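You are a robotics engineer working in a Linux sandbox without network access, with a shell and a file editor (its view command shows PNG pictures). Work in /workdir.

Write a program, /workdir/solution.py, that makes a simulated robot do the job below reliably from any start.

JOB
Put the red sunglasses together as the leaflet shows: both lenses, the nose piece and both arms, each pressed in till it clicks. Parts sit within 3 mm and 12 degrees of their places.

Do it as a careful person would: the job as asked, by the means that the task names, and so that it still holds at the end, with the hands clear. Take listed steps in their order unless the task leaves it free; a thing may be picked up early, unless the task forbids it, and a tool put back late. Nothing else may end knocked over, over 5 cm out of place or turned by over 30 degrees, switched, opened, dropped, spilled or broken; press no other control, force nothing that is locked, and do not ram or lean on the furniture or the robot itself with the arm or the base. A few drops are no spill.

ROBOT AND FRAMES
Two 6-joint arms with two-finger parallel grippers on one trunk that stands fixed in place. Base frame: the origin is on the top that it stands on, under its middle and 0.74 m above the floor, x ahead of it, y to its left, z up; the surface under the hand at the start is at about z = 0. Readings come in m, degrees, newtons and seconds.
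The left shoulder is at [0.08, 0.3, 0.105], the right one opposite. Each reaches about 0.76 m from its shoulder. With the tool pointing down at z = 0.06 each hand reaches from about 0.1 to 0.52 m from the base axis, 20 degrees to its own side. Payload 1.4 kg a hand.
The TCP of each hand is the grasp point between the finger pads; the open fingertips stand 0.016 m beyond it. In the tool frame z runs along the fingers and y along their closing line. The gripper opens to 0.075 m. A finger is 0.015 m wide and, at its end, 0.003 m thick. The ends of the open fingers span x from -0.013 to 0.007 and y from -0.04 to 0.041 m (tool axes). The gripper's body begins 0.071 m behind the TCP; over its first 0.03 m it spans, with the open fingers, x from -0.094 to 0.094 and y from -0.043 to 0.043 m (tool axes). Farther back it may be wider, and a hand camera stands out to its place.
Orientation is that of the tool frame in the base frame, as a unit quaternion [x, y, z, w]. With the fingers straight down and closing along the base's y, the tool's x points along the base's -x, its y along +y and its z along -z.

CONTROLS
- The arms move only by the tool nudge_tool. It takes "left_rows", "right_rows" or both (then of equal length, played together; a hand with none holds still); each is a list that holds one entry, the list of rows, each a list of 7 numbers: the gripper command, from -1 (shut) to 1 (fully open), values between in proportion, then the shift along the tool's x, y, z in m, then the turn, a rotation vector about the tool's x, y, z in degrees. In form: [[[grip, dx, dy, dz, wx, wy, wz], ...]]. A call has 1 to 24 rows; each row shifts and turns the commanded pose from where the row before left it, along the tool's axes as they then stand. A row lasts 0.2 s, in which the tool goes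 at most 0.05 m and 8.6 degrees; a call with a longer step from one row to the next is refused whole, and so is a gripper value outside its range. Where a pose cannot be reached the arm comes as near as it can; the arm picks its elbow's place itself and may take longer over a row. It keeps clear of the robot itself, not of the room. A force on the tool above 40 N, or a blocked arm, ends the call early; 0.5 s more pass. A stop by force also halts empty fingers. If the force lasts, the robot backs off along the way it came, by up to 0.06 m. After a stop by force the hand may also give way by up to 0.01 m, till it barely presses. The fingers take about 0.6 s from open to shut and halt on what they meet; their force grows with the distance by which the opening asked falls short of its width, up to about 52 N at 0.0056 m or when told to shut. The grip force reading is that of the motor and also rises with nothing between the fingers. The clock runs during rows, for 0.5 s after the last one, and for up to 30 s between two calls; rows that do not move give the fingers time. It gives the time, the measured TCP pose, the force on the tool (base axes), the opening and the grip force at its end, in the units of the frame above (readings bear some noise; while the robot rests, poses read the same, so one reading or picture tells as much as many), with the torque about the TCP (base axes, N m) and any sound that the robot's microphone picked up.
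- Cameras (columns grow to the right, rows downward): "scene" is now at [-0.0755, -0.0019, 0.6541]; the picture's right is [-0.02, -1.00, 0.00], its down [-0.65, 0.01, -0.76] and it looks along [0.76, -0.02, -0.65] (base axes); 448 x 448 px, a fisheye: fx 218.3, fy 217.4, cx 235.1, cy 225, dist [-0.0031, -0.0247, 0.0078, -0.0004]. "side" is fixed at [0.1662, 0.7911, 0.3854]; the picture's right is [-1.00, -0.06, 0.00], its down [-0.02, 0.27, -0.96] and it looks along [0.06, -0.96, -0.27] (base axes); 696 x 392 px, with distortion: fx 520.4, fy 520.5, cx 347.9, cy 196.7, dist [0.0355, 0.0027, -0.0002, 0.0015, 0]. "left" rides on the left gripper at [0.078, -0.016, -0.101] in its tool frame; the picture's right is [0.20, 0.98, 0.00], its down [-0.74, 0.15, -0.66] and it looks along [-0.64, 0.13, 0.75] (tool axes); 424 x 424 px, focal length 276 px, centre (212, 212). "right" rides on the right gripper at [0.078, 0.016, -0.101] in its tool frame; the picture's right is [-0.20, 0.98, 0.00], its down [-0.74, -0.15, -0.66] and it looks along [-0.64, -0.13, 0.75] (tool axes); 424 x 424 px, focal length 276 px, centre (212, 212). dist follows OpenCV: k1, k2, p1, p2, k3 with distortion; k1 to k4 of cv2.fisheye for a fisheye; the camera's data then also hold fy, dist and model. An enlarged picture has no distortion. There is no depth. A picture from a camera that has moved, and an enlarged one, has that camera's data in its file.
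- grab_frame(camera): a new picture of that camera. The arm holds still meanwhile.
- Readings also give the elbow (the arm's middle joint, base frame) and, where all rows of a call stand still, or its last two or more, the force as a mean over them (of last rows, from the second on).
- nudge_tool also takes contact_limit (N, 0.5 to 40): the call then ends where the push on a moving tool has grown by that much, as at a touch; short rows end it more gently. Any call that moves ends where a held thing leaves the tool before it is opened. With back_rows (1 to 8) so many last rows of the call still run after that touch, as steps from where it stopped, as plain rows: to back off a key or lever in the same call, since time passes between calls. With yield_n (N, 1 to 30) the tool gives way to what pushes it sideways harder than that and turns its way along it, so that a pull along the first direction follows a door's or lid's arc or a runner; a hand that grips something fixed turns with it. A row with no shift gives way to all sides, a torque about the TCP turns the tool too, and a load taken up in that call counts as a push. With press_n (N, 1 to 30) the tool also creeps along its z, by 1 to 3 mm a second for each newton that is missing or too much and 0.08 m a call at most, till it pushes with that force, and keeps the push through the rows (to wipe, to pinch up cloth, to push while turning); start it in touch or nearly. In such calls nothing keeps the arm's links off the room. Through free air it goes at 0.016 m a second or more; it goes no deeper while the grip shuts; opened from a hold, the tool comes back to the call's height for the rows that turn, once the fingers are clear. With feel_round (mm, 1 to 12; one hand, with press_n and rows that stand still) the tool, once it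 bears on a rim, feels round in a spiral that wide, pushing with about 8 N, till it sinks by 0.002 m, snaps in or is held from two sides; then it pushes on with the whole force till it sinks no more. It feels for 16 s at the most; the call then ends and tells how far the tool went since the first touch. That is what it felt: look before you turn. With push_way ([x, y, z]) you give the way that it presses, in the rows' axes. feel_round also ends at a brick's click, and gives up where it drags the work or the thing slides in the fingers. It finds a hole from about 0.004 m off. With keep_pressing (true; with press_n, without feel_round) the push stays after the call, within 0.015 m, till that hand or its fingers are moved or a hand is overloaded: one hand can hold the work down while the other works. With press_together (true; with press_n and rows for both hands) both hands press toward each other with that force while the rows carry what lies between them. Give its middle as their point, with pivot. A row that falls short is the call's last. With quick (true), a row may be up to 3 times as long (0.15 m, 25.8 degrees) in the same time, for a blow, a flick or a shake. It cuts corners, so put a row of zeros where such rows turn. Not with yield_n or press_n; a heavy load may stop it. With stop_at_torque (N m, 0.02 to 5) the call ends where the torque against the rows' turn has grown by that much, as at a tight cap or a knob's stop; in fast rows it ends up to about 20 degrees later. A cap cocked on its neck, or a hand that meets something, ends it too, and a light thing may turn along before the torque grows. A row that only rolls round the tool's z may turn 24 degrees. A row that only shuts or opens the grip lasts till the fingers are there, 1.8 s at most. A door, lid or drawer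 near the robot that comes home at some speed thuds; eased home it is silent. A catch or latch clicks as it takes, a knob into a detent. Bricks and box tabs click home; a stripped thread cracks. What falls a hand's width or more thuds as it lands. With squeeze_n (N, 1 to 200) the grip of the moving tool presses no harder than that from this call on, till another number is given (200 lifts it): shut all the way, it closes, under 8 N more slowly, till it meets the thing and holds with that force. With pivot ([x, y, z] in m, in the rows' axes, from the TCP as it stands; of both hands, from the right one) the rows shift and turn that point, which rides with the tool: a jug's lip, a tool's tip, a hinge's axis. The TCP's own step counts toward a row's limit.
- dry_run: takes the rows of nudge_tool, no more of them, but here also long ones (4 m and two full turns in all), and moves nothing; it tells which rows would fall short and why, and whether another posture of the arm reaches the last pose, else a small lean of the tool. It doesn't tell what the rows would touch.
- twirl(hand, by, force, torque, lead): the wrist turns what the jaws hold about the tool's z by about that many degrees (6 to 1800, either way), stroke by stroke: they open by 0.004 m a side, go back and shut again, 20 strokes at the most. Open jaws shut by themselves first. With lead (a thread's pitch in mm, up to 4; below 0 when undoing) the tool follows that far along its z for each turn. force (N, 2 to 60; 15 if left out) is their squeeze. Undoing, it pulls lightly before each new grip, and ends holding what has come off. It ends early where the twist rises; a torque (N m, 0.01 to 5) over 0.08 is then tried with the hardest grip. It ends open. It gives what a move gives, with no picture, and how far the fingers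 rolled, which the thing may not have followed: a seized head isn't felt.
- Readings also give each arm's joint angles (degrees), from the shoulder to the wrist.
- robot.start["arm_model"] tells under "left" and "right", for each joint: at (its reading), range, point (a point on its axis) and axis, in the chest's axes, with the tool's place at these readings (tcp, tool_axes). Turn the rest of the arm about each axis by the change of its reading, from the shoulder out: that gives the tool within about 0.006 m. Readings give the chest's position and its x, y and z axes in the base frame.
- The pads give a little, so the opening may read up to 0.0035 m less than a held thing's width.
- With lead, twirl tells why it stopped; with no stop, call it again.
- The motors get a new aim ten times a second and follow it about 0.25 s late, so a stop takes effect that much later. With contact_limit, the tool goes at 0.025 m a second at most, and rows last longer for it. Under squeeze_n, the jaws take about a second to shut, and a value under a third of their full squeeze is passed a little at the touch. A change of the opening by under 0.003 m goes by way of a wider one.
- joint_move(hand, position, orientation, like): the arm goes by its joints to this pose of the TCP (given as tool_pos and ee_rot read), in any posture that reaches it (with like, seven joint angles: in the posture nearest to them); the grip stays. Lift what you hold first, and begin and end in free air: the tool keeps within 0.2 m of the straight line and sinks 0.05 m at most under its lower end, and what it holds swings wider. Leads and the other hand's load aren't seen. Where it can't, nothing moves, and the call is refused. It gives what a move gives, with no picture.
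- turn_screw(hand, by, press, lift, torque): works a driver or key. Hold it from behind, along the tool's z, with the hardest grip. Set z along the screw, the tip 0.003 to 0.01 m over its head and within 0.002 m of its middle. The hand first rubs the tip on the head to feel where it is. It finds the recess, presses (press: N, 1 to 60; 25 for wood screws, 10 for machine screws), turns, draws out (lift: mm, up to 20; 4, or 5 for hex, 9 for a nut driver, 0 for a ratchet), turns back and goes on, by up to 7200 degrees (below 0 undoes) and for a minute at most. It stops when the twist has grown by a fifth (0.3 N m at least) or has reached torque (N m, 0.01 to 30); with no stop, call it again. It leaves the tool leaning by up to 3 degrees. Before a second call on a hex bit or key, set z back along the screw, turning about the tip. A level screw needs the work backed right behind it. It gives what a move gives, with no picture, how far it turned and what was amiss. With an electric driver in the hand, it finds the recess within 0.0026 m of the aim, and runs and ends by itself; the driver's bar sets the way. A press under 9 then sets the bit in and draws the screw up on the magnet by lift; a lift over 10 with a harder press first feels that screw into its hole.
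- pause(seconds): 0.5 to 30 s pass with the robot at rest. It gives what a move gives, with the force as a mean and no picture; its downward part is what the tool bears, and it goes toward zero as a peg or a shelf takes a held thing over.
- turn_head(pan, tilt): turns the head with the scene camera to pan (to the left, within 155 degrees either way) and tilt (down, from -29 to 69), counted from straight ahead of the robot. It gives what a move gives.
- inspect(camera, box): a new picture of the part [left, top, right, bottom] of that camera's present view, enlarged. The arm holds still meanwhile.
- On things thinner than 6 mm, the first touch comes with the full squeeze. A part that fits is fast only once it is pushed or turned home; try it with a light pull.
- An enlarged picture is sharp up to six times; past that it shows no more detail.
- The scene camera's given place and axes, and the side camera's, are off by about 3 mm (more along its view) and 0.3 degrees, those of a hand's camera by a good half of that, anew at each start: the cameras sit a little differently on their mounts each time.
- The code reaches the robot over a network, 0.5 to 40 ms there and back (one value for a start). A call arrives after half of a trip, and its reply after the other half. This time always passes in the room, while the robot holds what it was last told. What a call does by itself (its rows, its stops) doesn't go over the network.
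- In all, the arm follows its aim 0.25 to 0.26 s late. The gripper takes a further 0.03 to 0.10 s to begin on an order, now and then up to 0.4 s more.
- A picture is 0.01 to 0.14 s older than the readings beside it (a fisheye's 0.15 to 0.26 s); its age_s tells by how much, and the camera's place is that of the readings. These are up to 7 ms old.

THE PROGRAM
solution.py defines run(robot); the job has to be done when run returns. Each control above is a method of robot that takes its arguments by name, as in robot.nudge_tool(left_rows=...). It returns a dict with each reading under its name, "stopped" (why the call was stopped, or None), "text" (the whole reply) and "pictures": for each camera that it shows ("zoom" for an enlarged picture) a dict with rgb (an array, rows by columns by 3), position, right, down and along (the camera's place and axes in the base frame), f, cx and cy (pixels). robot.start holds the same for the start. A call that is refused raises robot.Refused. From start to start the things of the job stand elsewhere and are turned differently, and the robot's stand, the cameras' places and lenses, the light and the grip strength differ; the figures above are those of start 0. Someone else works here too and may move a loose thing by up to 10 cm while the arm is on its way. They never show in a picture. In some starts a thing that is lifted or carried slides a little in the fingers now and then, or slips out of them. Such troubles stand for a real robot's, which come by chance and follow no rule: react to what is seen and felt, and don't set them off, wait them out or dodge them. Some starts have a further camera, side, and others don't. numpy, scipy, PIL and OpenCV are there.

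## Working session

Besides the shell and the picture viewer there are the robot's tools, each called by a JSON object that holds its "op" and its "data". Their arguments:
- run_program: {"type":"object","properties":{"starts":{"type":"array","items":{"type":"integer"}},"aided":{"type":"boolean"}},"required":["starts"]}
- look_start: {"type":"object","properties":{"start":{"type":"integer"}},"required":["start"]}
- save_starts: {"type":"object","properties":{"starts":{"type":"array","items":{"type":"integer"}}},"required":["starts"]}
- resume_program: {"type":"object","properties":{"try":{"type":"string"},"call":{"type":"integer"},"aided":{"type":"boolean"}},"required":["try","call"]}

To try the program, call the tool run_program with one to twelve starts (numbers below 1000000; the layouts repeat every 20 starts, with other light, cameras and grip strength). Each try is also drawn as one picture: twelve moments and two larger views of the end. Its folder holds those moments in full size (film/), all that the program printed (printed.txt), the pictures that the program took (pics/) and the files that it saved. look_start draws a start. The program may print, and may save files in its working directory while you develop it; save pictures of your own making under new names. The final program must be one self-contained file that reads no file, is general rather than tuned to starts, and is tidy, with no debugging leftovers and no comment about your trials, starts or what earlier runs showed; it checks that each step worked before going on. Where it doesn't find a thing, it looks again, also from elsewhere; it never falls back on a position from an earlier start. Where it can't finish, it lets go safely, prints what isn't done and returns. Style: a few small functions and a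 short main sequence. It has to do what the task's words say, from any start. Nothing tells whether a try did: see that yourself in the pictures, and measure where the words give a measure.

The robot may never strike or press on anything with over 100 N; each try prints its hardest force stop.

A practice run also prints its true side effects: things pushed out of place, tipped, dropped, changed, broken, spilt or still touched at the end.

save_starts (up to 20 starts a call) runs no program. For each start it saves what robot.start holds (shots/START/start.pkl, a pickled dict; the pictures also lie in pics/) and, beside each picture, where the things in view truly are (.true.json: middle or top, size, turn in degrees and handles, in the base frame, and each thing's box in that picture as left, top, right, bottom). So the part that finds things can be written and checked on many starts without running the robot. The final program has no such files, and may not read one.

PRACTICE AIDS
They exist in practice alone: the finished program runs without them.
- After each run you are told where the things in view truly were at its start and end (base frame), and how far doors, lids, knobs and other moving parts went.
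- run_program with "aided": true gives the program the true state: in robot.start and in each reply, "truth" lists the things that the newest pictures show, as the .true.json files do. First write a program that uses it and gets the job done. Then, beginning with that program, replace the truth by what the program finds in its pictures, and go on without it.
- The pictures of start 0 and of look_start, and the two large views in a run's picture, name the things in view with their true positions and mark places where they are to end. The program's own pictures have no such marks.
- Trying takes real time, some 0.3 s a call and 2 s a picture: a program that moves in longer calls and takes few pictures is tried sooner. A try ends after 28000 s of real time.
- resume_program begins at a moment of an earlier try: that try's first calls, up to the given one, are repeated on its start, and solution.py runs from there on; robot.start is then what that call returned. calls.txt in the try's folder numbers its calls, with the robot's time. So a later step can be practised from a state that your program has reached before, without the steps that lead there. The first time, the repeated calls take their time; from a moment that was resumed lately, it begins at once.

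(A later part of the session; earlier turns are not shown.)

```bash
cd /workdir && cat src/d_kin.py src/e_hand.py src/f_route.py
```

```text
# ---------------------------------------------------------------- the robot's build

WRIST = shift(43.3, 0, 166.7)
UPPER_ARM, FOREARM, ELBOW_BEND, WRIST_LINK = 264.0, 252.2, 13.76, 73.8
LOWEST, HIGHEST = np.array([-140, -80, 8, -85, -80, -115]), np.array([140, 112, 165, 86, 80, 115])


def links(side, q):
    """Poses of the shoulder, the elbow, the wrist and the tool at these joint angles."""
    shoulder = shift(60, 300 * side, 105) @ turn('z', q[0]) @ shift(20)
    elbow = shoulder @ turn('y', q[1]) @ shift(z=UPPER_ARM)
    wrist = elbow @ turn('y', q[2] - ELBOW_BEND) @ shift(z=FOREARM) @ turn('y', q[3] + ELBOW_BEND) @ shift(z=WRIST_LINK)
    return shoulder, elbow, wrist, wrist @ turn('XZ', -q[4], -q[5]) @ WRIST


def joints(side, tool):
    """The joint angles that put the tool at this pose."""
    x, y, z = (tool @ inv(WRIST))[:3, 3] / MM - [60, 300 * side, 105]
    swing = np.degrees(np.arctan2(y, x))
    pitch, lean, roll = Rotation.from_matrix((turn('z', -swing) @ tool @ DOWN)[:3, :3]).as_euler('YXZ', degrees=True)
    out = np.hypot(x, y) - 20 + WRIST_LINK * np.sin(np.radians(pitch))
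    up = z + WRIST_LINK * np.cos(np.radians(pitch))
    bend = np.arccos(np.clip((out ** 2 + up ** 2 - UPPER_ARM ** 2 - FOREARM ** 2) / (2 * UPPER_ARM * FOREARM), -1, 1))
    lift = np.degrees(np.arctan2(out, up) - np.arctan2(FOREARM * np.sin(bend), UPPER_ARM + FOREARM * np.cos(bend)))
    bend = np.degrees(bend) + ELBOW_BEND * (bend > 0)
    return np.array([swing, lift, bend, 180 + pitch - lift - bend, lean, roll])


def hull(points):
    """A convex body: its corner points and its bounding planes."""
    body, axes = ConvexHull(points), np.r_[np.eye(3), -np.eye(3)]
    box = np.c_[axes, -(points @ axes.T).max(0)]
    return points[body.vertices], np.unique(np.round(np.r_[body.equations, box], 4), axis=0)


def brick(x0, x1, y0, y1, z0, z1):
    return np.array(list(itertools.product((x0, x1), (y0, y1), (z0, z1)))) * MM


def hand_bodies(side, width):
    """Convex bodies round the fingers, the rail, the motor and the camera, in the tool frame."""
    bodies, half = [], width / 2
    for s in (-1, 1):
        levels = [brick(x0, 8, s * half, s * (half + thick), z, z)
                  for x0, thick, z in ((-8, 3, 16), (-33, 9, -14), (-66, 23, -45), (-92, 25, -52), (-92, 25, -75))]
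        bodies += [np.concatenate(levels[i:i + 2]) for i in range(4)]
    motor = corners([solid([(oval(31, 31, count=12), z) for z in (-190, -80)], shift(-43))])
    camera = brick(68, 102, -17 * side - 17, -17 * side + 17, -126, -88)
    stalk = brick(-20, 80, -17 * side - 7, 7 * side, -125, -106)
    return bodies + [brick(-94, 10, -44, 44, -105, -58), motor, camera, stalk]


def covered(points, spacing=10):
    """Points all over the convex body round these, about so many millimetres apart."""
    weights = np.array([(a, b, 16 - a - b) for a in range(17) for b in range(17 - a)]) / 16
    return thinned((weights @ points[ConvexHull(points).simplices]).reshape(-1, 3), spacing)


def thinned(points, spacing):
    return points[np.unique(np.round(points / MM / spacing), axis=0, return_index=True)[1]]


def rod(a, b, radius, step=8):
    """Balls (x, y, z, radius) along a line; radius and step in millimetres."""
    count = int(norm(np.subtract(b, a)) / MM / step) + 2
    return np.c_[np.linspace(a, b, count), np.full(count, radius * MM)]


def balls_on(points, m, radius=1.0):
    return np.c_[place(m, points), np.full(len(points), radius * MM)]


class Room:
    """What a hand must keep clear of: balls round the things, and the surface underneath."""

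    def __init__(self, side, width, balls, floor, load=None):
        self.side, self.balls, self.floor = side, balls, floor
        bodies = [hull(points) for points in hand_bodies(side, width) + ([] if load is None else [load])]
        self.points = np.concatenate([points for points, _ in bodies])
        self.planes = np.concatenate([planes for _, planes in bodies])
        self.firsts = np.cumsum([0] + [len(planes) for _, planes in bodies[:-1]])
        self.low, self.high = self.points.min(0), self.points.max(0)

    def gap(self, tool):
        """The distance from the hand to the nearest thing, in millimetres, up to 35."""
        centres, radii = place(inv(tool), self.balls[:, :3]), self.balls[:, 3:]
        near = (np.maximum(self.low - centres, centres - self.high) < radii + 35 * MM).all(1)
        depths = self.planes[:, :3] @ centres[near].T + self.planes[:, 3:]
        return (np.maximum.reduceat(depths, self.firsts) - radii[near].T).min(initial=35 * MM) / MM

    def height(self, tool):
        points = place(tool, self.points)
        return (points[:, 2] - self.floor(points)).min() / MM

    def free(self, tool):
        return min(self.gap(tool), self.height(tool))


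class Hand:
    """One arm. Its true pose is the reading, amended by what its camera has shown of the joints' and the survey's errors."""

    def __init__(self, robot, name):
        self.robot, self.name, self.side = robot, name, 1 if name == 'left' else -1
        self.reply, self.grip, self.heard = robot.start, 1.0, ''
        self.picture, self.gain = robot.start['pictures'][name], 1
        self.load = self.hold = self.origin = None
        self.errors, self.certainty = np.zeros(9), np.diag(1 / np.array([1.4, 0.7, 0.7, 2.2, 1.4, 1.8, 4, 4, 1]) ** 2)
        self.correction, self.evidence = np.eye(4), None
        self.home = joints(self.side, self.reading)
        self.mount = inv(self.reading) @ camera_pose(self.picture)

    @property
    def reading(self):
        rotation = Rotation.from_quat(self.reply[self.name + '_ee_rot']).as_matrix()
        return pose(self.reply[self.name + '_tool_pos'], rotation)

    @property
    def pose(self):
        return self.correction @ self.model(joints(self.side, self.reading), self.errors)

    @property
    def width(self):
        return self.reply[self.name + '_width'] / MM

    @property
    def camera(self):
        return self.pose @ self.mount

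    def model(self, q, errors):
        return shift(*errors[6:]) @ links(self.side, q + errors[:6])[3]

    def angles(self, tool):
        """The joint readings with which the tool truly has this pose."""
        return joints(self.side, inv(self.correction @ shift(*self.errors[6:])) @ tool) - self.errors[:6]

    def correct(self, error, point, turned=False):
        """Take it that the hand truly is where this transform would move it, as seen at a point."""
        self.correction = error @ self.correction
        weights = np.repeat([1, 1.3 * turned], 3) / max(1, norm(point - self.camera[:3, 3]) / 0.17) ** 2
        self.evidence = joints(self.side, self.reading), self.pose, point, weights

    def learn(self):
        """Before leaving a place, turn the correction made there into knowledge of the lasting errors."""
        if self.evidence:
            q, true, point, weights = self.evidence
            misfits = [offset(pose(point), self.model(q, self.errors + step) @ inv(true) @ pose(point)) for step in np.eye(10, 9, -1) / 100]
            misfits = np.array(misfits) * weights / UNITS
            slope = (misfits[1:] - misfits[0]) * 100
            self.certainty += slope @ slope.T
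            self.errors = self.errors - np.linalg.solve(self.certainty, slope @ misfits[0])
        self.correction, self.evidence = np.eye(4), None

    def reaches(self, tool, spare=0.0):
        q = self.angles(tool)
        if (q < LOWEST + spare).any() or (q > HIGHEST - spare).any():
            return False
        shoulder, elbow, _, _ = links(self.side, q)
        own_arm = np.r_[rod(shoulder[:3, 3], elbow[:3, 3], 0, 20), rod(shoulder[:3, 3] * [0.75, 1, 0], shoulder[:3, 3], 0, 20)]
        ends = place(tool, np.array([[85, -17 * self.side, -107], [0, 0, 0], [-70, 0, -70], [-10, 0, -70]]) * MM)
        return (norm(own_arm[:, None, :3] - ends, axis=2) > np.array([62, 60, 85, 85]) * MM).all()

    def play(self, rows, **options):
        for i in range(0, len(rows), 24):
            self.reply = self.robot.nudge_tool(**{self.name + '_rows': [rows[i:i + 24]]}, **options)
            self.heard += ' '.join(line for line in self.reply['text'].splitlines() if line.startswith('heard'))
            if self.load and (self.width < self.hold.width - 4 or 'left the tool' in str(self.reply['stopped'])):
                lost, self.load = self.load, None
                raise Trouble(f'the {lost.kind.name} slipped out')
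            if self.reply['stopped'] or 'out of reach' in self.reply['text']:
                raise Trouble(f'the {self.name} hand was stopped')

    def trace(self, path):
        """Go through these true poses, one a row."""
        aims = [self.reading] + [links(self.side, self.angles(tool))[3] for tool in path]
        steps = [offset(a, b) for a, b in zip(aims, aims[1:])]
        self.play([[self.grip, *step[:3].tolist(), *np.degrees(step[3:]).tolist()] for step in steps])

    def move(self, goal, mm):
        """Go straight to a pose, by this many millimetres a row."""
        self.trace(between(self.pose, goal, mm, 7))

    def settle(self, goal, mm, within=0.6):
        for _ in range(4):
            self.move(goal, mm)
            distance, angle = apart(self.pose, goal)
            if distance < within and angle < 1:
                return
        if distance > 5:
            raise Trouble(f'the {self.name} hand fell short')

    def rise(self, mm):
        self.settle(raised(self.pose, mm), 4, within=3)

    def jaws(self, width, **options):
        """Open or shut to a width in millimetres."""
        self.grip = float(np.clip(width / 37.5 - 1, -1, 1))
        self.play([[self.grip, 0, 0, 0, 0, 0, 0]] * 3, **options)

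    def press(self, force):
        """Creep straight down till the push reaches this force."""
        self.play([[self.grip, 0, 0, 0, 0, 0, 0]] * 8, press_n=force, push_way=(-self.pose[2, :3]).tolist())

    def look(self, points, margin=5):
        """A picture from this hand's camera, enlarged round the points."""
        picture = enlarge(self.robot, self.name, View(self.picture, self.camera), points, margin)
        self.gain = colour_gain(picture, self.gain)
        return picture

    def limbs(self):
        """Rows of balls along the upper arm, the forearm and the wrist."""
        shoulder, elbow, wrist, _ = (m[:3, 3] for m in links(self.side, joints(self.side, self.pose)))
        bend = wrist - WRIST_LINK * MM * self.pose[:3, 2]
        return [rod(shoulder * [0.75, 1, 0], shoulder, 55, 20), rod(shoulder, elbow, 45, 20), rod(elbow, bend, 45, 20), rod(bend, wrist, 60, 20)]

    def balls(self):
        """Balls round the arm, with the berth that the robot keeps between its arms."""
        skin = np.concatenate([covered(points, 16) for points in hand_bodies(self.side, self.width)])
        return np.concatenate([balls_on(skin, self.pose, 26), *self.limbs()])

    def mask_in(self, view, own=False, arm=False):
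        view.hide(finger_shape(self.width, whole=True), self.pose)
        bodies = hand_bodies(self.side, self.width)
        for points in [bodies[3], *bodies[7:9 if own else None]]:
            view.hide_hull(place(self.pose, points))
        for balls in self.limbs() if arm else []:
            view.hide_hull(np.concatenate([ball[:3] + np.r_[np.eye(3), -np.eye(3)] * ball[3] for ball in balls]))

    def find_mount(self):
        """The camera sits a little off its nominal place: measure that by the open fingertips."""
        fingers = finger_shape(self.width)
        view = View(self.look(place(self.pose, corners(fingers))), self.camera)
        seen, _ = fit(fingers, darkness, self.pose, [view], (5, 5, 5, 0.01, 0.01, 0.01), (4, 3, 2, 1, 0.7, 0.7))
        self.mount = inv(seen) @ view.camera


def enlarge(robot, name, view, points, margin):
    """An enlarged picture of what lies round the points in a camera's whole view; margin in millimetres."""
    at = view.pixels(points)
    low, high = np.clip([at.min(0), at.max(0)], 0, view.size)
    distance = norm(points.mean(0) - view.camera[:3, 3])
    half = np.clip((high - low).max() / 2 + margin * MM / distance * view.f, view.size.max() / 12, view.size.min() / 2)
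    middle = np.clip((low + high) / 2, half, view.size - half)
    box = [int(round(value)) for value in (*(middle - half), *(middle + half))]
    return robot.inspect(camera=name, box=box)['pictures']['zoom']


def plan_route(hand, goal, room, margin):
    """Poses to pass through on straight lines that stay in reach and clear of everything."""
    start = hand.pose
    ends = [(end, room.gap(end), room.height(end)) for end in (start, goal)]

    def allowed(tool):
        away = [0.3 * apart(end, tool)[0] - 1.5 for end, _, _ in ends]
        gap = min(margin, *(end[1] + more for end, more in zip(ends, away)))
        height = min(margin, *(end[2] + more for end, more in zip(ends, away)))
        return room.gap(tool) > gap and room.height(tool) > height and (hand.reaches(tool) or away[0] < 3)

    def is_open(a, b):
        return all(allowed(tool) for tool in between(a, b, 9, 4)[::-1])

    if is_open(start, goal):
        return [goal]
    nodes, known, chance = [start, goal], {}, np.random.default_rng(0)
    first, last = joints(hand.side, start), joints(hand.side, goal)
    nodes += [tool for tool in (shift(z=up) @ end for end in (start, goal) for up in (30, 60)) if allowed(tool)]
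    for spread in (0.7, 1.0, 1.5, 2.0):
        for _ in range(120):
            q = first + (last - first) * chance.uniform(-0.1, 1.1) + spread * chance.normal(0, [12, 14, 14, 16, 4, 25])
            tool = links(hand.side, q)[3]
            if tool[2, 3] < 0.28 and tool[0, 3] < 0.47 and hand.reaches(tool, 2) and allowed(tool):
                nodes.append(tool)
        marks = np.array([place(tool, np.eye(4, 3) * 0.1).ravel() for tool in nodes])
        cost = norm(marks[:, None] - marks, axis=2) + 0.05
        for _ in range(150):
            for edge in (edge for edge, fine in known.items() if not fine):
                cost[edge] = 0
            before = dijkstra(cost, indices=0, return_predecessors=True)[1]
            path = [1]
            while before[path[0]] >= 0:
                path.insert(0, before[path[0]])
            if path[0] != 0:
                break
            for edge in zip(path, path[1:]):
                if edge not in known:
                    known[edge] = is_open(nodes[edge[0]], nodes[edge[1]])
                if not known[edge]:
                    break
            else:
                return [nodes[i] for i in path[1:]]
    raise Trouble(f'no clear way for the {hand.name} hand')


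def follow(hand, route):
    hand.learn()
    for tool in route:
        hand.settle(tool, 25, within=4)


def travel(hand, goal, room):
    if max(apart(hand.pose, goal)) > 4:
        follow(hand, plan_route(hand, goal, room, 14))
```

```bash
cd /workdir && cat src/g_things.py src/h_survey.py
```

```text
# ---------------------------------------------------------------- the things of the job

def filled(shape, spacing=4):
    """Points all over a shape's surface, about so many millimetres apart."""
    points = []
    for grid in shape:
        count = int(norm(np.diff(grid, axis=0), axis=2).max() / MM / spacing * 2) + 2
        rings = np.linspace(grid[:-1], grid[1:], count).reshape(-1, *grid.shape[1:])
        count = int(norm(grid - np.roll(grid, 1, 1), axis=2).max() / MM / spacing * 2) + 2
        points.append(np.linspace(rings, np.roll(rings, 1, 1), count).reshape(-1, 3))
    return thinned(np.concatenate(points), spacing)


class Kind:
    """How a sort of thing looks, and in which attitudes it can lie on a level surface."""

    def __init__(self, name, shape, tint, attitudes=(np.eye(4),), yaws=range(0, 360, 15)):
        self.name, self.shape, self.tint, self.yaws = name, shape, tint, yaws
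        self.points = filled(shape)
        self.middle = (self.points.min(0) + self.points.max(0)) / 2
        self.radius = norm(self.points - self.middle, axis=1).max() / MM
        self.rests = [pose(-place(m, self.middle) * [1, 1, 0] - place(m, self.points).min(0) * [0, 0, 1]) @ m for m in attitudes]


class Thing:
    """A thing at a pose. lean: by how many degrees its tilt is in doubt; block: what it stands in."""

    def __init__(self, kind, at, lean=1.0, block=None):
        self.kind, self.pose, self.lean, self.block = kind, at, lean, block
        self.shape = temple_shape(BLOCK_DEPTH) if block else kind.shape

    @property
    def middle(self):
        return place(self.pose, self.kind.middle)

    @property
    def points(self):
        return place(self.pose, self.kind.points)

    @property
    def balls(self):
        return balls_on(self.kind.points[~in_rims(self.kind.points, 0.5)] if self.kind is FRAME else self.kind.points, self.pose)

    @property
    def leans(self):
        return max(rest[2, :3] @ self.pose[2, :3] for rest in self.kind.rests) < np.cos(np.radians(5))

    @property
    def as_gripped(self):
        """The pose that grips refer to: a lens is taken as if it lay level."""
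        if self.kind is not LENS:
            return self.pose
        return pose((*self.middle[:2], self.points[:, 2].min())) @ turn('z', heading(self.pose))

    def lies_on(self, other):
        return KDTree(other.points[:, :2]).query(self.points[:, :2])[0].min() < 2 * MM


def in_rims(points, margin):
    """Which of these points, given in the frame's axes, lie within the rims or so many millimetres round them."""
    x, y, _ = abs(points).T / MM
    return (x / (24 + margin)) ** 3 + (abs(y - 34.4) / (30 + margin)) ** 3 < 1


FRAME = Kind('frame', frame_shape(), redness)
BLOCK = Kind('block', block_shape(), woodiness, yaws=range(0, 180, 15))
STAND = Kind('stand', [solid([(oval(15, 15), z) for z in (-14, -1)])], darkness)
LENS = Kind('lens', lens_shape(), brownness, yaws=range(0, 180, 15))
NOSE = Kind('nose piece', nose_shape(), greyness, [np.eye(4), turn('x', 180)] + [turn('zx', a * 6.7, a * 90) for a in (1, -1)])
TEMPLE = Kind('arm', temple_shape(), red_or_black, [turn('x', 90), turn('x', -90)], range(0, 360, 6))
LOOKALIKES = {FRAME: (LENS, NOSE, TEMPLE, BLOCK, STAND), LENS: (LENS,), NOSE: (LENS, STAND), TEMPLE: (FRAME, TEMPLE), BLOCK: ()}
STAND_HEIGHT, BLOCK_FLOOR, BLOCK_DEPTH, RIM_HEIGHT = 14, 4, 26, 5.85

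# entry: the height over the seat at which a part meets the frame; clear: a place over the seat where it shows against
# the board; play: how far off it may be and still find its way in. In millimetres.
Seat = namedtuple('Seat', 'name kind pose entry clear play')
SEATS = [Seat('left lens', LENS, shift(0, 34.4, 1.5), 4.4, (0, 0, 30), 1.7),
         Seat('right lens', LENS, shift(0, -34.4, 1.5), 4.4, (0, 0, 30), 1.7),
         Seat('nose piece', NOSE, shift(8, 0, 5.85), 6.65, (20, 0, 40), 1.3),
         Seat('left arm', TEMPLE, shift(7.9, 68.3, 4.9), 10.1, (0, 0, 26), 1.0),
         Seat('right arm', TEMPLE, shift(7.9, -68.3, 4.9), 10.1, (0, 0, 26), 1.0)]


def pinch(tips, tilt):
    """The tool's pose with the lowest corners of its fingertips at this pose, tilted about its closing line."""
    return tips @ DOWN @ shift(z=-7.5 * abs(np.sin(np.radians(tilt)))) @ turn('y', tilt) @ shift(z=-16)


class Grip:
    """A way to hold a part: the tool's pose in the part's frame, the widths held and opened to, and a price.

    final: whether the part can be fitted in it; give: how many millimetres higher it still catches; skews: turns from
    which shutting the jaws brings the part into it; roll: how the part is tipped when it is set down."""

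    def __init__(self, tool, width, opening, price, final, give, skews=(0,), roll=np.eye(4)):
        self.pose, self.width, self.opening, self.price = tool, width, opening, price
        self.final, self.give, self.skews, self.roll = final, give, skews, roll


def lens_grips():
    """Across the short way or, to get it out of a corner, the long way."""
    skews = (0, 20, -20, 180, 200, 160)
    return [Grip(pinch(shift(z=0.3) @ turn('z', yaw), 0), width, opening, price, not price, 7, skews)
            for yaw, width, opening, price in ((90, 38.2, 54, 0), (-90, 38.2, 54, 0), (90, 38.2, 45, 4), (0, 50.2, 60, 6))]


def nose_grips():
    """Across the head: upright or tilted, with the jaws wide or narrow. Only one way round can the camera see the wings."""
    return [Grip(pinch(shift(z=4 - abs(tilt) / 20) @ turn('z', yaw), tilt), 13.2, opening, (34 - opening + abs(tilt)) / 3,
                 yaw == 0, 4 - abs(tilt) / 12, skews)
            for yaw, tilt in itertools.product((0, 180), (0, 15, -15, 28, -28))
            for opening, skews in ((34, (0, 15, -15, 30, -30)), (24, (0,)))]


def rolling_grips():
    """For a nose piece that has fallen over: endways, tilted one way to take it and the other to let it topple upright."""
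    grips = []
    for rest, yaw, tilt, other in itertools.product(NOSE.rests[1:], (90, -90), (30, -30, 15, -15), (32, -32)):
        take, leave = (inv(rest) @ pinch(shift(z=1.5) @ turn('z', yaw), angle) for angle in (tilt, other))
        tipped = rest @ leave @ inv(take)
        if tipped[2, 2] > rest[2, 2] + 0.3:
            roll = inv(NOSE.rests[0]) @ pose(-place(tipped, NOSE.points).min(0) * [0, 0, 1]) @ tipped
            grips.append(Grip(take, 26.3, 40, 30 - abs(tilt - other) / 3, False, 4, roll=roll))
    return grips


def temple_grips():
    """Across the flat of a standing arm; across the edges of one that lies, leaning far over its tip."""
    standing = [Grip(pinch(shift(-3, 0, 69) @ turn('z', yaw), tilt), 4.6, 60, yaw / 20 - tilt / 3, True, 1)
                for yaw in (0, 180) for tilt in (0, -10, -20)]
    return standing + [Grip(pinch(shift(z=62) @ turn('zxz', -90, 90, yaw) @ shift(z=-2.55), tilt), 8.5, 30, 30 + tilt / 3, True, 1.5)
                       for yaw in (0, 180) for tilt in (-35, -27)]


GRIPS = {LENS: lens_grips(), NOSE: nose_grips() + rolling_grips(), TEMPLE: temple_grips()}
SQUEEZE = {LENS: 20, NOSE: 30, TEMPLE: 40}


# ---------------------------------------------------------------- finding things

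def overview(robot):
    """The work area as one large view from the head, pieced together from enlarged pictures."""
    whole = View(robot.grab_frame(camera='scene')['pictures']['scene'])
    camera = pose(whole.camera[:3, 3]) @ turn('xzy', 180, -90, -30)
    picture = dict(rgb=np.zeros((720, 1300, 3), np.uint8), f=1000, cx=650, cy=360)
    ground = View(picture, camera).on_level(np.moveaxis(np.mgrid[:720, :1300][::-1], 0, -1), 0)
    best = np.zeros((720, 1300))
    for x, y in itertools.product((140, 370), (260, 0, -260)):
        tile = View(enlarge(robot, 'scene', whole, place(shift(x, y), brick(-130, 130, -145, 145, 0, 0)), 0))
        at = tile.pixels(ground).astype(np.float32)
        inside = np.minimum(at, tile.size - 1 - at).min(2)
        picture['rgb'][inside > best] = cv2.remap(tile.picture['rgb'], at, None, cv2.INTER_LINEAR)[inside > best]
        best = np.maximum(best, inside)
    view = View(picture, camera, colour_gain(picture, 1))
    view.hidden = best < 2
    return view


def find_board(view):
    """The board's pose, with x away from the robot, and half its length and width."""
    outlines, _ = cv2.findContours((is_green(view.rgb, 1.2) & ~view.hidden).astype(np.uint8), cv2.RETR_EXTERNAL, cv2.CHAIN_APPROX_NONE)
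    if not outlines:
        raise Trouble('the board is not to be seen')
    edge = view.on_level(max(outlines, key=cv2.contourArea)[:, 0], BOARD_TOP)
    middle, _, angle = cv2.minAreaRect((edge[:, :2] / MM).astype(np.float32))
    board = shift(*middle, BOARD_TOP / MM) @ turn('z', (angle + 45) % 90 - 45)
    return board, abs(place(inv(board), edge)[:, :2]).max(0)


def blobs(view, kind, level):
    """The middles of the patches of about this kind's size that stand out by its colour."""
    size = int(2.4 * min(kind.radius, 35) * view.scale(pose(view.on_level(view.size / 2, level))))
    colour = (blueness if kind is NOSE else kind.tint)(view.rgb).astype(np.float32)
    patches = (cv2.morphologyEx(colour, cv2.MORPH_TOPHAT, np.ones((size, size))) > 0.6) & ~view.hidden
    _, _, sizes, middles = cv2.connectedComponentsWithStats(cv2.morphologyEx(patches.astype(np.uint8), cv2.MORPH_OPEN, np.ones((3, 3))))
    spots = view.on_level(middles[1:], level)
    return [spot for spot, area in zip(spots, sizes[1:, cv2.CC_STAT_AREA])
            if view.depth(spot) > 0 and 0.06 < area / (kind.radius * view.scale(pose(spot))) ** 2 < 4]


def recognise(view, kind, spot, level, close):
    """The pose in which a thing of this kind, lying on this level near the spot, best explains the view, and how well.

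    In a close view it may also lean or lie higher."""
    view, results = view.crop(spot, 2 * kind.radius + 10), []
    tilts = [np.eye(4)] + [turn('zxz', -bearing, 24 * 16 / kind.radius, bearing) for bearing in range(0, 360, 45) if close]
    doubt, reaches = ((8, 8, 6, 8, 8, 10), (3, 2, 1.5, 1, 0.7, 0.7)) if close else ((5, 5, 0.2, 0.5, 0.5, 10), (3, 2, 1.5, 1.5))

    def grounded(m, middle):
        height = (place(m, kind.middle) - place(m, kind.points).min(0))[2]
        return pose(view.on_level(view.pixels(middle), level + height) - place(m, kind.middle)) @ m

    for rest in kind.rests:
        guesses = [grounded(tilt @ turn('z', yaw) @ rest, spot) for tilt in tilts for yaw in kind.yaws]
        for guess in slide(kind.shape, kind.tint, guesses, [view], 0.6 * kind.radius)[:6 if close else 3]:
            m, quality = fit(kind.shape, kind.tint, grounded(guess, place(guess, kind.middle)), [view], doubt, reaches)
            results.append((m, quality - 0.08 * (rest is not kind.rests[0])))
    m, quality = max(results, key=lambda result: result[1])
    m = right_way_round(view, m) if close and kind is NOSE else m
    return grounded(m, place(m, kind.middle)) if place(m, kind.points)[:, 2].min() < level + 2.5 * MM else m, quality


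def right_way_round(view, m):
    """A nose piece's outline hardly tells its ends apart: go by whether the end in sight shows the hole."""
    flip = shift(z=14) @ turn('x', 180)
    eye = place(inv(m), view.camera[:3, 3])
    facing = m if eye[2] > 0 else m @ flip
    hole, ring = (np.median(sample(view.rgb[..., 1], view.pixels(place(facing, np.insert(oval(r, r), 2, 14, 1) * MM)))) for r in (1.2, 4.3))
    return m if abs(eye[2]) < 0.35 * norm(eye) else facing @ flip if hole < 0.7 * ring else facing


def standing_arm(view, block):
    """The arm that stands in this block, if there is one."""
    shape, foot = temple_shape(BLOCK_DEPTH), block.pose @ shift(z=BLOCK_FLOOR)
    view = view.crop(place(foot, TEMPLE.middle), 90)
    fits = [fit(shape, TEMPLE.tint, foot @ turn('z', yaw), [view], (1, 1, 0.2, 2, 2, 1), (6, 4, 2.5, 2.5), axes=foot) for yaw in (0, 180)]
    m, quality = max(fits, key=lambda result: result[1])
    return Thing(TEMPLE, m, block=block) if quality > 0.45 else None
```

```bash
cd /workdir && cat src/i_bench.py src/j_plan.py
```

```text
class Bench:
    """What is known of the work area: the board, the frame, the loose parts and the seats that they belong in."""

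    def __init__(self, robot):
        self.robot, self.hands = robot, [Hand(robot, 'left'), Hand(robot, 'right')]
        self.board = self.half = self.frame = None
        self.fixtures, self.loose, self.hints, self.seated, self.empty = [], [], [], [], list(SEATS)
        self.misses = []

    def things(self):
        """Everything that rests on the bench."""
        return [self.frame] * (self.frame is not None) + self.seated + self.fixtures + self.loose

    def other(self, hand):
        return self.hands[hand is self.hands[0]]

    def floor(self, points, margin=4):
        """The height to stay above: the board, the bare table round it, and room for unknown things farther out."""
        beyond = abs(place(inv(self.board), points)[..., :2]) - self.half
        outside = np.where((beyond[..., 1] > 0.07) | (points[..., 0] < -0.02), 0.06, 0)
        return np.where(beyond.max(-1) < margin * MM, BOARD_TOP, outside)

    def ground(self, points):
        """The floor with the frame's rims on it."""
        return self.floor(points) + RIM_HEIGHT * MM * in_rims(place(inv(self.frame.pose), points), 1.5)

    def furniture(self):
        """Balls round the head's post and the leaflet, which leans away behind the board."""
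        post = [balls_on(np.insert(oval(r, r, count=24), 2, z, 1) * MM, np.eye(4), 9)
                for r, z in ((47, 10), (47, 24), (47, 38), (43, 58), (32, 76), (28, 96))]
        leaflet = np.array([(25 + 0.6 * z, y, z) for y in range(-320, 321, 20) for z in range(0, 270, 20)]) * MM
        return [*post, rod((0, 0, 0.1), (-0.15, 0, 0.45), 24), balls_on(leaflet, self.board @ pose((self.half[0], 0, 0)), 12)]

    def room(self, hand, width=None, skip=()):
        """The room round a hand as it is now or, given a width, round the empty hand with the other one gone."""
        skip = [*skip, *(thing for thing in self.seated if thing.kind is LENS)]
        balls = self.furniture() + [thing.balls for thing in self.things() if thing not in skip]
        if width is not None:
            return Room(hand.side, width, np.concatenate(balls), self.ground)
        other = self.other(hand)
        balls += [other.balls()] + ([carried(other).balls] if other.load else [])
        return Room(hand.side, hand.width, np.concatenate(balls), self.ground, hand.load and place(hand.load.pose, corners(hand.load.shape)))

    def view(self, hand, picture, target=None):
        """A hand's picture, with the hands and whatever may be confused with the target masked out."""
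        view = View(picture, hand.camera, hand.gain)
        for each in self.hands:
            each.mask_in(view, own=each is hand)
        loads = [carried(each) for each in self.hands if each.load and each.load is not target]
        target = next((carried(each) for each in self.hands if target and each.load is target), target)
        for thing in self.things() + loads if target else []:
            nearer = thing.kind in (BLOCK, TEMPLE) and view.depth(thing.middle) < view.depth(target.middle)
            if thing is not target and (nearer or thing.kind in LOOKALIKES[target.kind] or thing.block is target):
                view.hide(thing.shape, thing.pose, 1.0)
        return view

    def survey(self):
        """Find everything afresh in the head's view."""
        self.robot.turn_head(pan=0, tilt=62)
        view = overview(self.robot)
        if self.board is None:
            self.board, self.half = find_board(view)
        for hand in self.hands:
            hand.mask_in(view, arm=True)
        view.hide_hull(self.furniture()[2][:, :3] * [1.25, 1.25, 1])
        view.hide_hull(self.furniture()[0][:, :3] * [1.25, 1.25, 0])
        frames = self.find(view, FRAME, 1, enough=0.55)
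        if not frames:
            raise Trouble('the frame is not to be seen')
        for thing in self.seated:
            thing.pose = frames[0].pose @ inv(self.frame.pose) @ thing.pose
        self.frame, self.loose, self.hints = frames[0], [], []
        if not self.fixtures:
            self.fixtures = self.find(view, BLOCK, 2)
            self.fixtures += [Thing(STAND, lens.pose) for lens in self.find(view, LENS, 2, height=STAND_HEIGHT)]
        self.gather(view)
        for thing in list(self.loose):
            if not thing.block and (thing.lies_on(self.frame) or np.ptp(self.floor(thing.points, 2))):
                self.loose.remove(thing)
                self.hints.insert(0, thing)

    def gather(self, view, close=False):
        """Add the loose parts that the view shows."""
        standing = [standing_arm(view, block) for block in self.fixtures if block.kind is BLOCK]
        self.loose += [arm for arm in standing if arm and not near(arm.middle, self.loose)][:self.missing(TEMPLE)]
        for kind in (LENS, NOSE, TEMPLE):
            for thing in self.things():
                if thing.kind is not STAND and (thing.kind is not FRAME or kind is TEMPLE):
                    view.hide(thing.shape, thing.pose, 1.5)
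            self.loose += self.find(view, kind, self.missing(kind), close)

    def missing(self, kind):
        known = self.loose + [hand.load for hand in self.hands if hand.load]
        return sum(seat.kind is kind for seat in self.empty) - sum(thing.kind is kind for thing in known)

    def find(self, view, kind, count, close=False, height=0, enough=0.75):
        """Up to so many things of this kind, the most convincing first. Doubtful places are kept as hints."""
        results, stands = [], [thing for thing in self.fixtures if thing.kind is STAND and kind is LENS]
        for spot in blobs(view, kind, BOARD_TOP + kind.rests[0][2, 3] + 8 * MM) if count > 0 else []:
            level = float(self.floor(spot, -kind.radius * close)) + (STAND_HEIGHT if near(spot, stands) else height) * MM
            if level < 0.05 and place(inv(self.board), spot)[0] < self.half[0] + 15 * MM:
                m, quality = recognise(view, kind, spot, level, close)
                results += [(quality, Thing(kind, m, 1 + close))] if quality > 0.4 else []
        found = []
        for quality, thing in sorted(results, key=lambda result: -result[0]):
            if len(found) < count and not near(thing.middle, found, 20):
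                (found if quality > enough else self.hints).append(thing)
        return found


def near(point, things, mm=12):
    return [thing for thing in things if norm((thing.middle - point)[:2]) < mm * MM]


def carried(hand):
    """The hand's load, at its pose in the base frame."""
    return Thing(hand.load.kind, hand.pose @ hand.load.pose)


# ---------------------------------------------------------------- planning

LIFT = {LENS: 25, NOSE: 25, TEMPLE: 37}
Plan = namedtuple('Plan', 'hand grip skew stop')


def aim(bench, at, grip):
    """The tool's pose for this grip on a part at this pose, and by how many millimetres the ground keeps it higher."""
    tool = at @ grip.pose
    tips = place(tool, np.concatenate([brick(-7.5, 7.5, -half, half, 16, 16) for half in (grip.width / 2, grip.opening / 2 + 3)]))
    higher = max(0, (bench.ground(tips) - tips[:, 2]).max() / MM)
    return raised(tool, higher), higher


def ways(bench, at, grips, skip, lift, leaving=False):
    """The hands and grips that can take or leave a part at this pose, each with a mark for its clearance."""
    marks = {}
    for hand, opening in itertools.product(bench.hands, {grip.opening for grip in grips}):
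        room = bench.room(hand, opening, skip)
        for grip in (grip for grip in grips if grip.opening == opening):
            tool, higher = aim(bench, at @ grip.roll if leaving else at, grip)
            tools = [raised(tool, lift * share) for share in (0, 0.5, 1)]
            if higher < grip.give and room.height(tool) > -1 and all(hand.reaches(tool, 3) for tool in tools):
                gap = min(map(room.gap, tools))
                if gap > 2:
                    marks[hand, grip] = -60 / min(gap, 20) - 4 * higher - 30 * norm(at[:2, 3] - [0.06, 0.3 * hand.side])
    return marks


def free_spots(bench, thing):
    """Poses in which to set a part down, on a clear patch of the board to either side of the frame."""
    others = np.concatenate([other.points for other in bench.things() if other is not thing])[::5, :2]

    def appeal(spot):
        return min(norm(others - spot[:2, 3], axis=1).min() / MM, thing.kind.radius + 50) - 0.15 * apart(spot, bench.frame.pose)[0]

    patches = [max((bench.board @ shift(x, y * side) for x in range(-120, 121, 20) for y in range(20, 241, 20)), key=appeal)
               for side in (1, -1)]
    rests = thing.kind.rests[:None if thing.kind is TEMPLE else 1]
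    return [patch @ turn('z', yaw) @ rest for rest in rests for patch in patches for yaw in range(0, 360, 30)]


def first_grips(bench, thing):
    """The ways to take a part as it lies, as (mark, hand and grip, skew)."""
    grips, takes = GRIPS[thing.kind], []
    level = thing.kind is LENS or (thing.pose[2, 2] > 0 and not thing.leans)
    for skew in {skew for grip in grips for skew in grip.skews if level or not skew}:
        at, some = thing.as_gripped @ turn('z', skew), [grip for grip in grips if skew in grip.skews]
        for way, mark in ways(bench, at, some, [thing], LIFT[thing.kind]).items():
            price = way[1].price + 25 * abs(np.sin(np.radians(skew))) + 30 * bench.misses.count((way[1], skew))
            takes.append((mark - price, way, skew))
    return takes


def plan(bench, thing, seat):
    """How to take a part for its seat; stop is where to set it down first, if no one grip will do."""
    kind, grips, takes, stops = thing.kind, GRIPS[thing.kind], first_grips(bench, thing), None
    low = [thing, bench.frame] + [other for other in bench.seated if other.kind is NOSE]
    finals = ways(bench, bench.frame.pose @ seat.pose @ shift(z=seat.entry), [grip for grip in grips if grip.final], low, seat.clear[2])
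    onward = {way: (mark, None) for way, mark in finals.items()}
    for _ in range(4 if takes else 0):
        options = [(mark + onward[way][0], Plan(*way, skew, onward[way][1])) for mark, way, skew in takes if way in onward]
        if options and (stops or not (kind is LENS and thing.leans)):
            return max(options, key=lambda option: option[0])[1]
        stops = stops or [(spot, ways(bench, spot, grips, [thing], LIFT[kind], leaving=True)) for spot in free_spots(bench, thing)]
        onward = farther_back(onward, stops)
    raise Trouble(f'no way to take the {seat.name}')


def farther_back(onward, stops):
    """The grips that lead on to these by one more stop on the board."""
    more = {}
    for spot, marks in stops:
        rest = [marks[way] + onward[way][0] - way[1].price for way in marks if way in onward]
        for way, mark in marks.items() if rest else []:
            if way not in more or mark + max(rest) > more[way][0]:
                more[way] = mark + max(rest), spot
    return more


def viewpoints(hand, room, points, margin, across=None):
    """Poses that give the hand's camera the points in plain sight, the best first; across: a camera to differ from."""
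    target, options = points.mean(0), []
    balls = room.balls[(room.balls[:, 2] > target[2] + 8 * MM) & (norm(room.balls[:, None, :3] - points, axis=2).min(1) > 6 * MM)]
    line = -hand.mount[:3, 3] / norm(hand.mount[:3, 3])
    for bearing, tilt, distance, drop in itertools.product(range(0, 360, 15), (-25, -10, 10), (80, 130, 190, 260, 320), (0, 40)):
        tool = pose(target) @ turn('yz', tilt, bearing) @ DOWN @ shift(*-distance * line) @ shift(z=drop)
        if hand.reaches(tool, 5) and room.free(tool) > margin:
            eye = (tool @ hand.mount)[:3, 3]
            mark = in_sight(eye, points, balls) - distance / 1500 - apart(hand.pose, tool)[0] / 2000
            if across is not None:
                mark += norm(np.cross(eye - target, across - target)) / norm(eye - target) / norm(across - target)
            options.append((mark, tool))
    return [tool for _, tool in sorted(options, key=lambda option: -option[0])]


def in_sight(eye, points, balls):
    """The share of the points that no ball hides from the eye."""
    rays, towards = points - eye, balls[:, :3] - eye
    along = np.clip(towards @ rays.T / (rays ** 2).sum(1), 0, 1)
    misses = norm(towards[:, None] - along[..., None] * rays, axis=2) - balls[:, 3:]
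    return np.mean(misses.min(0, initial=1) > 2 * MM)
```

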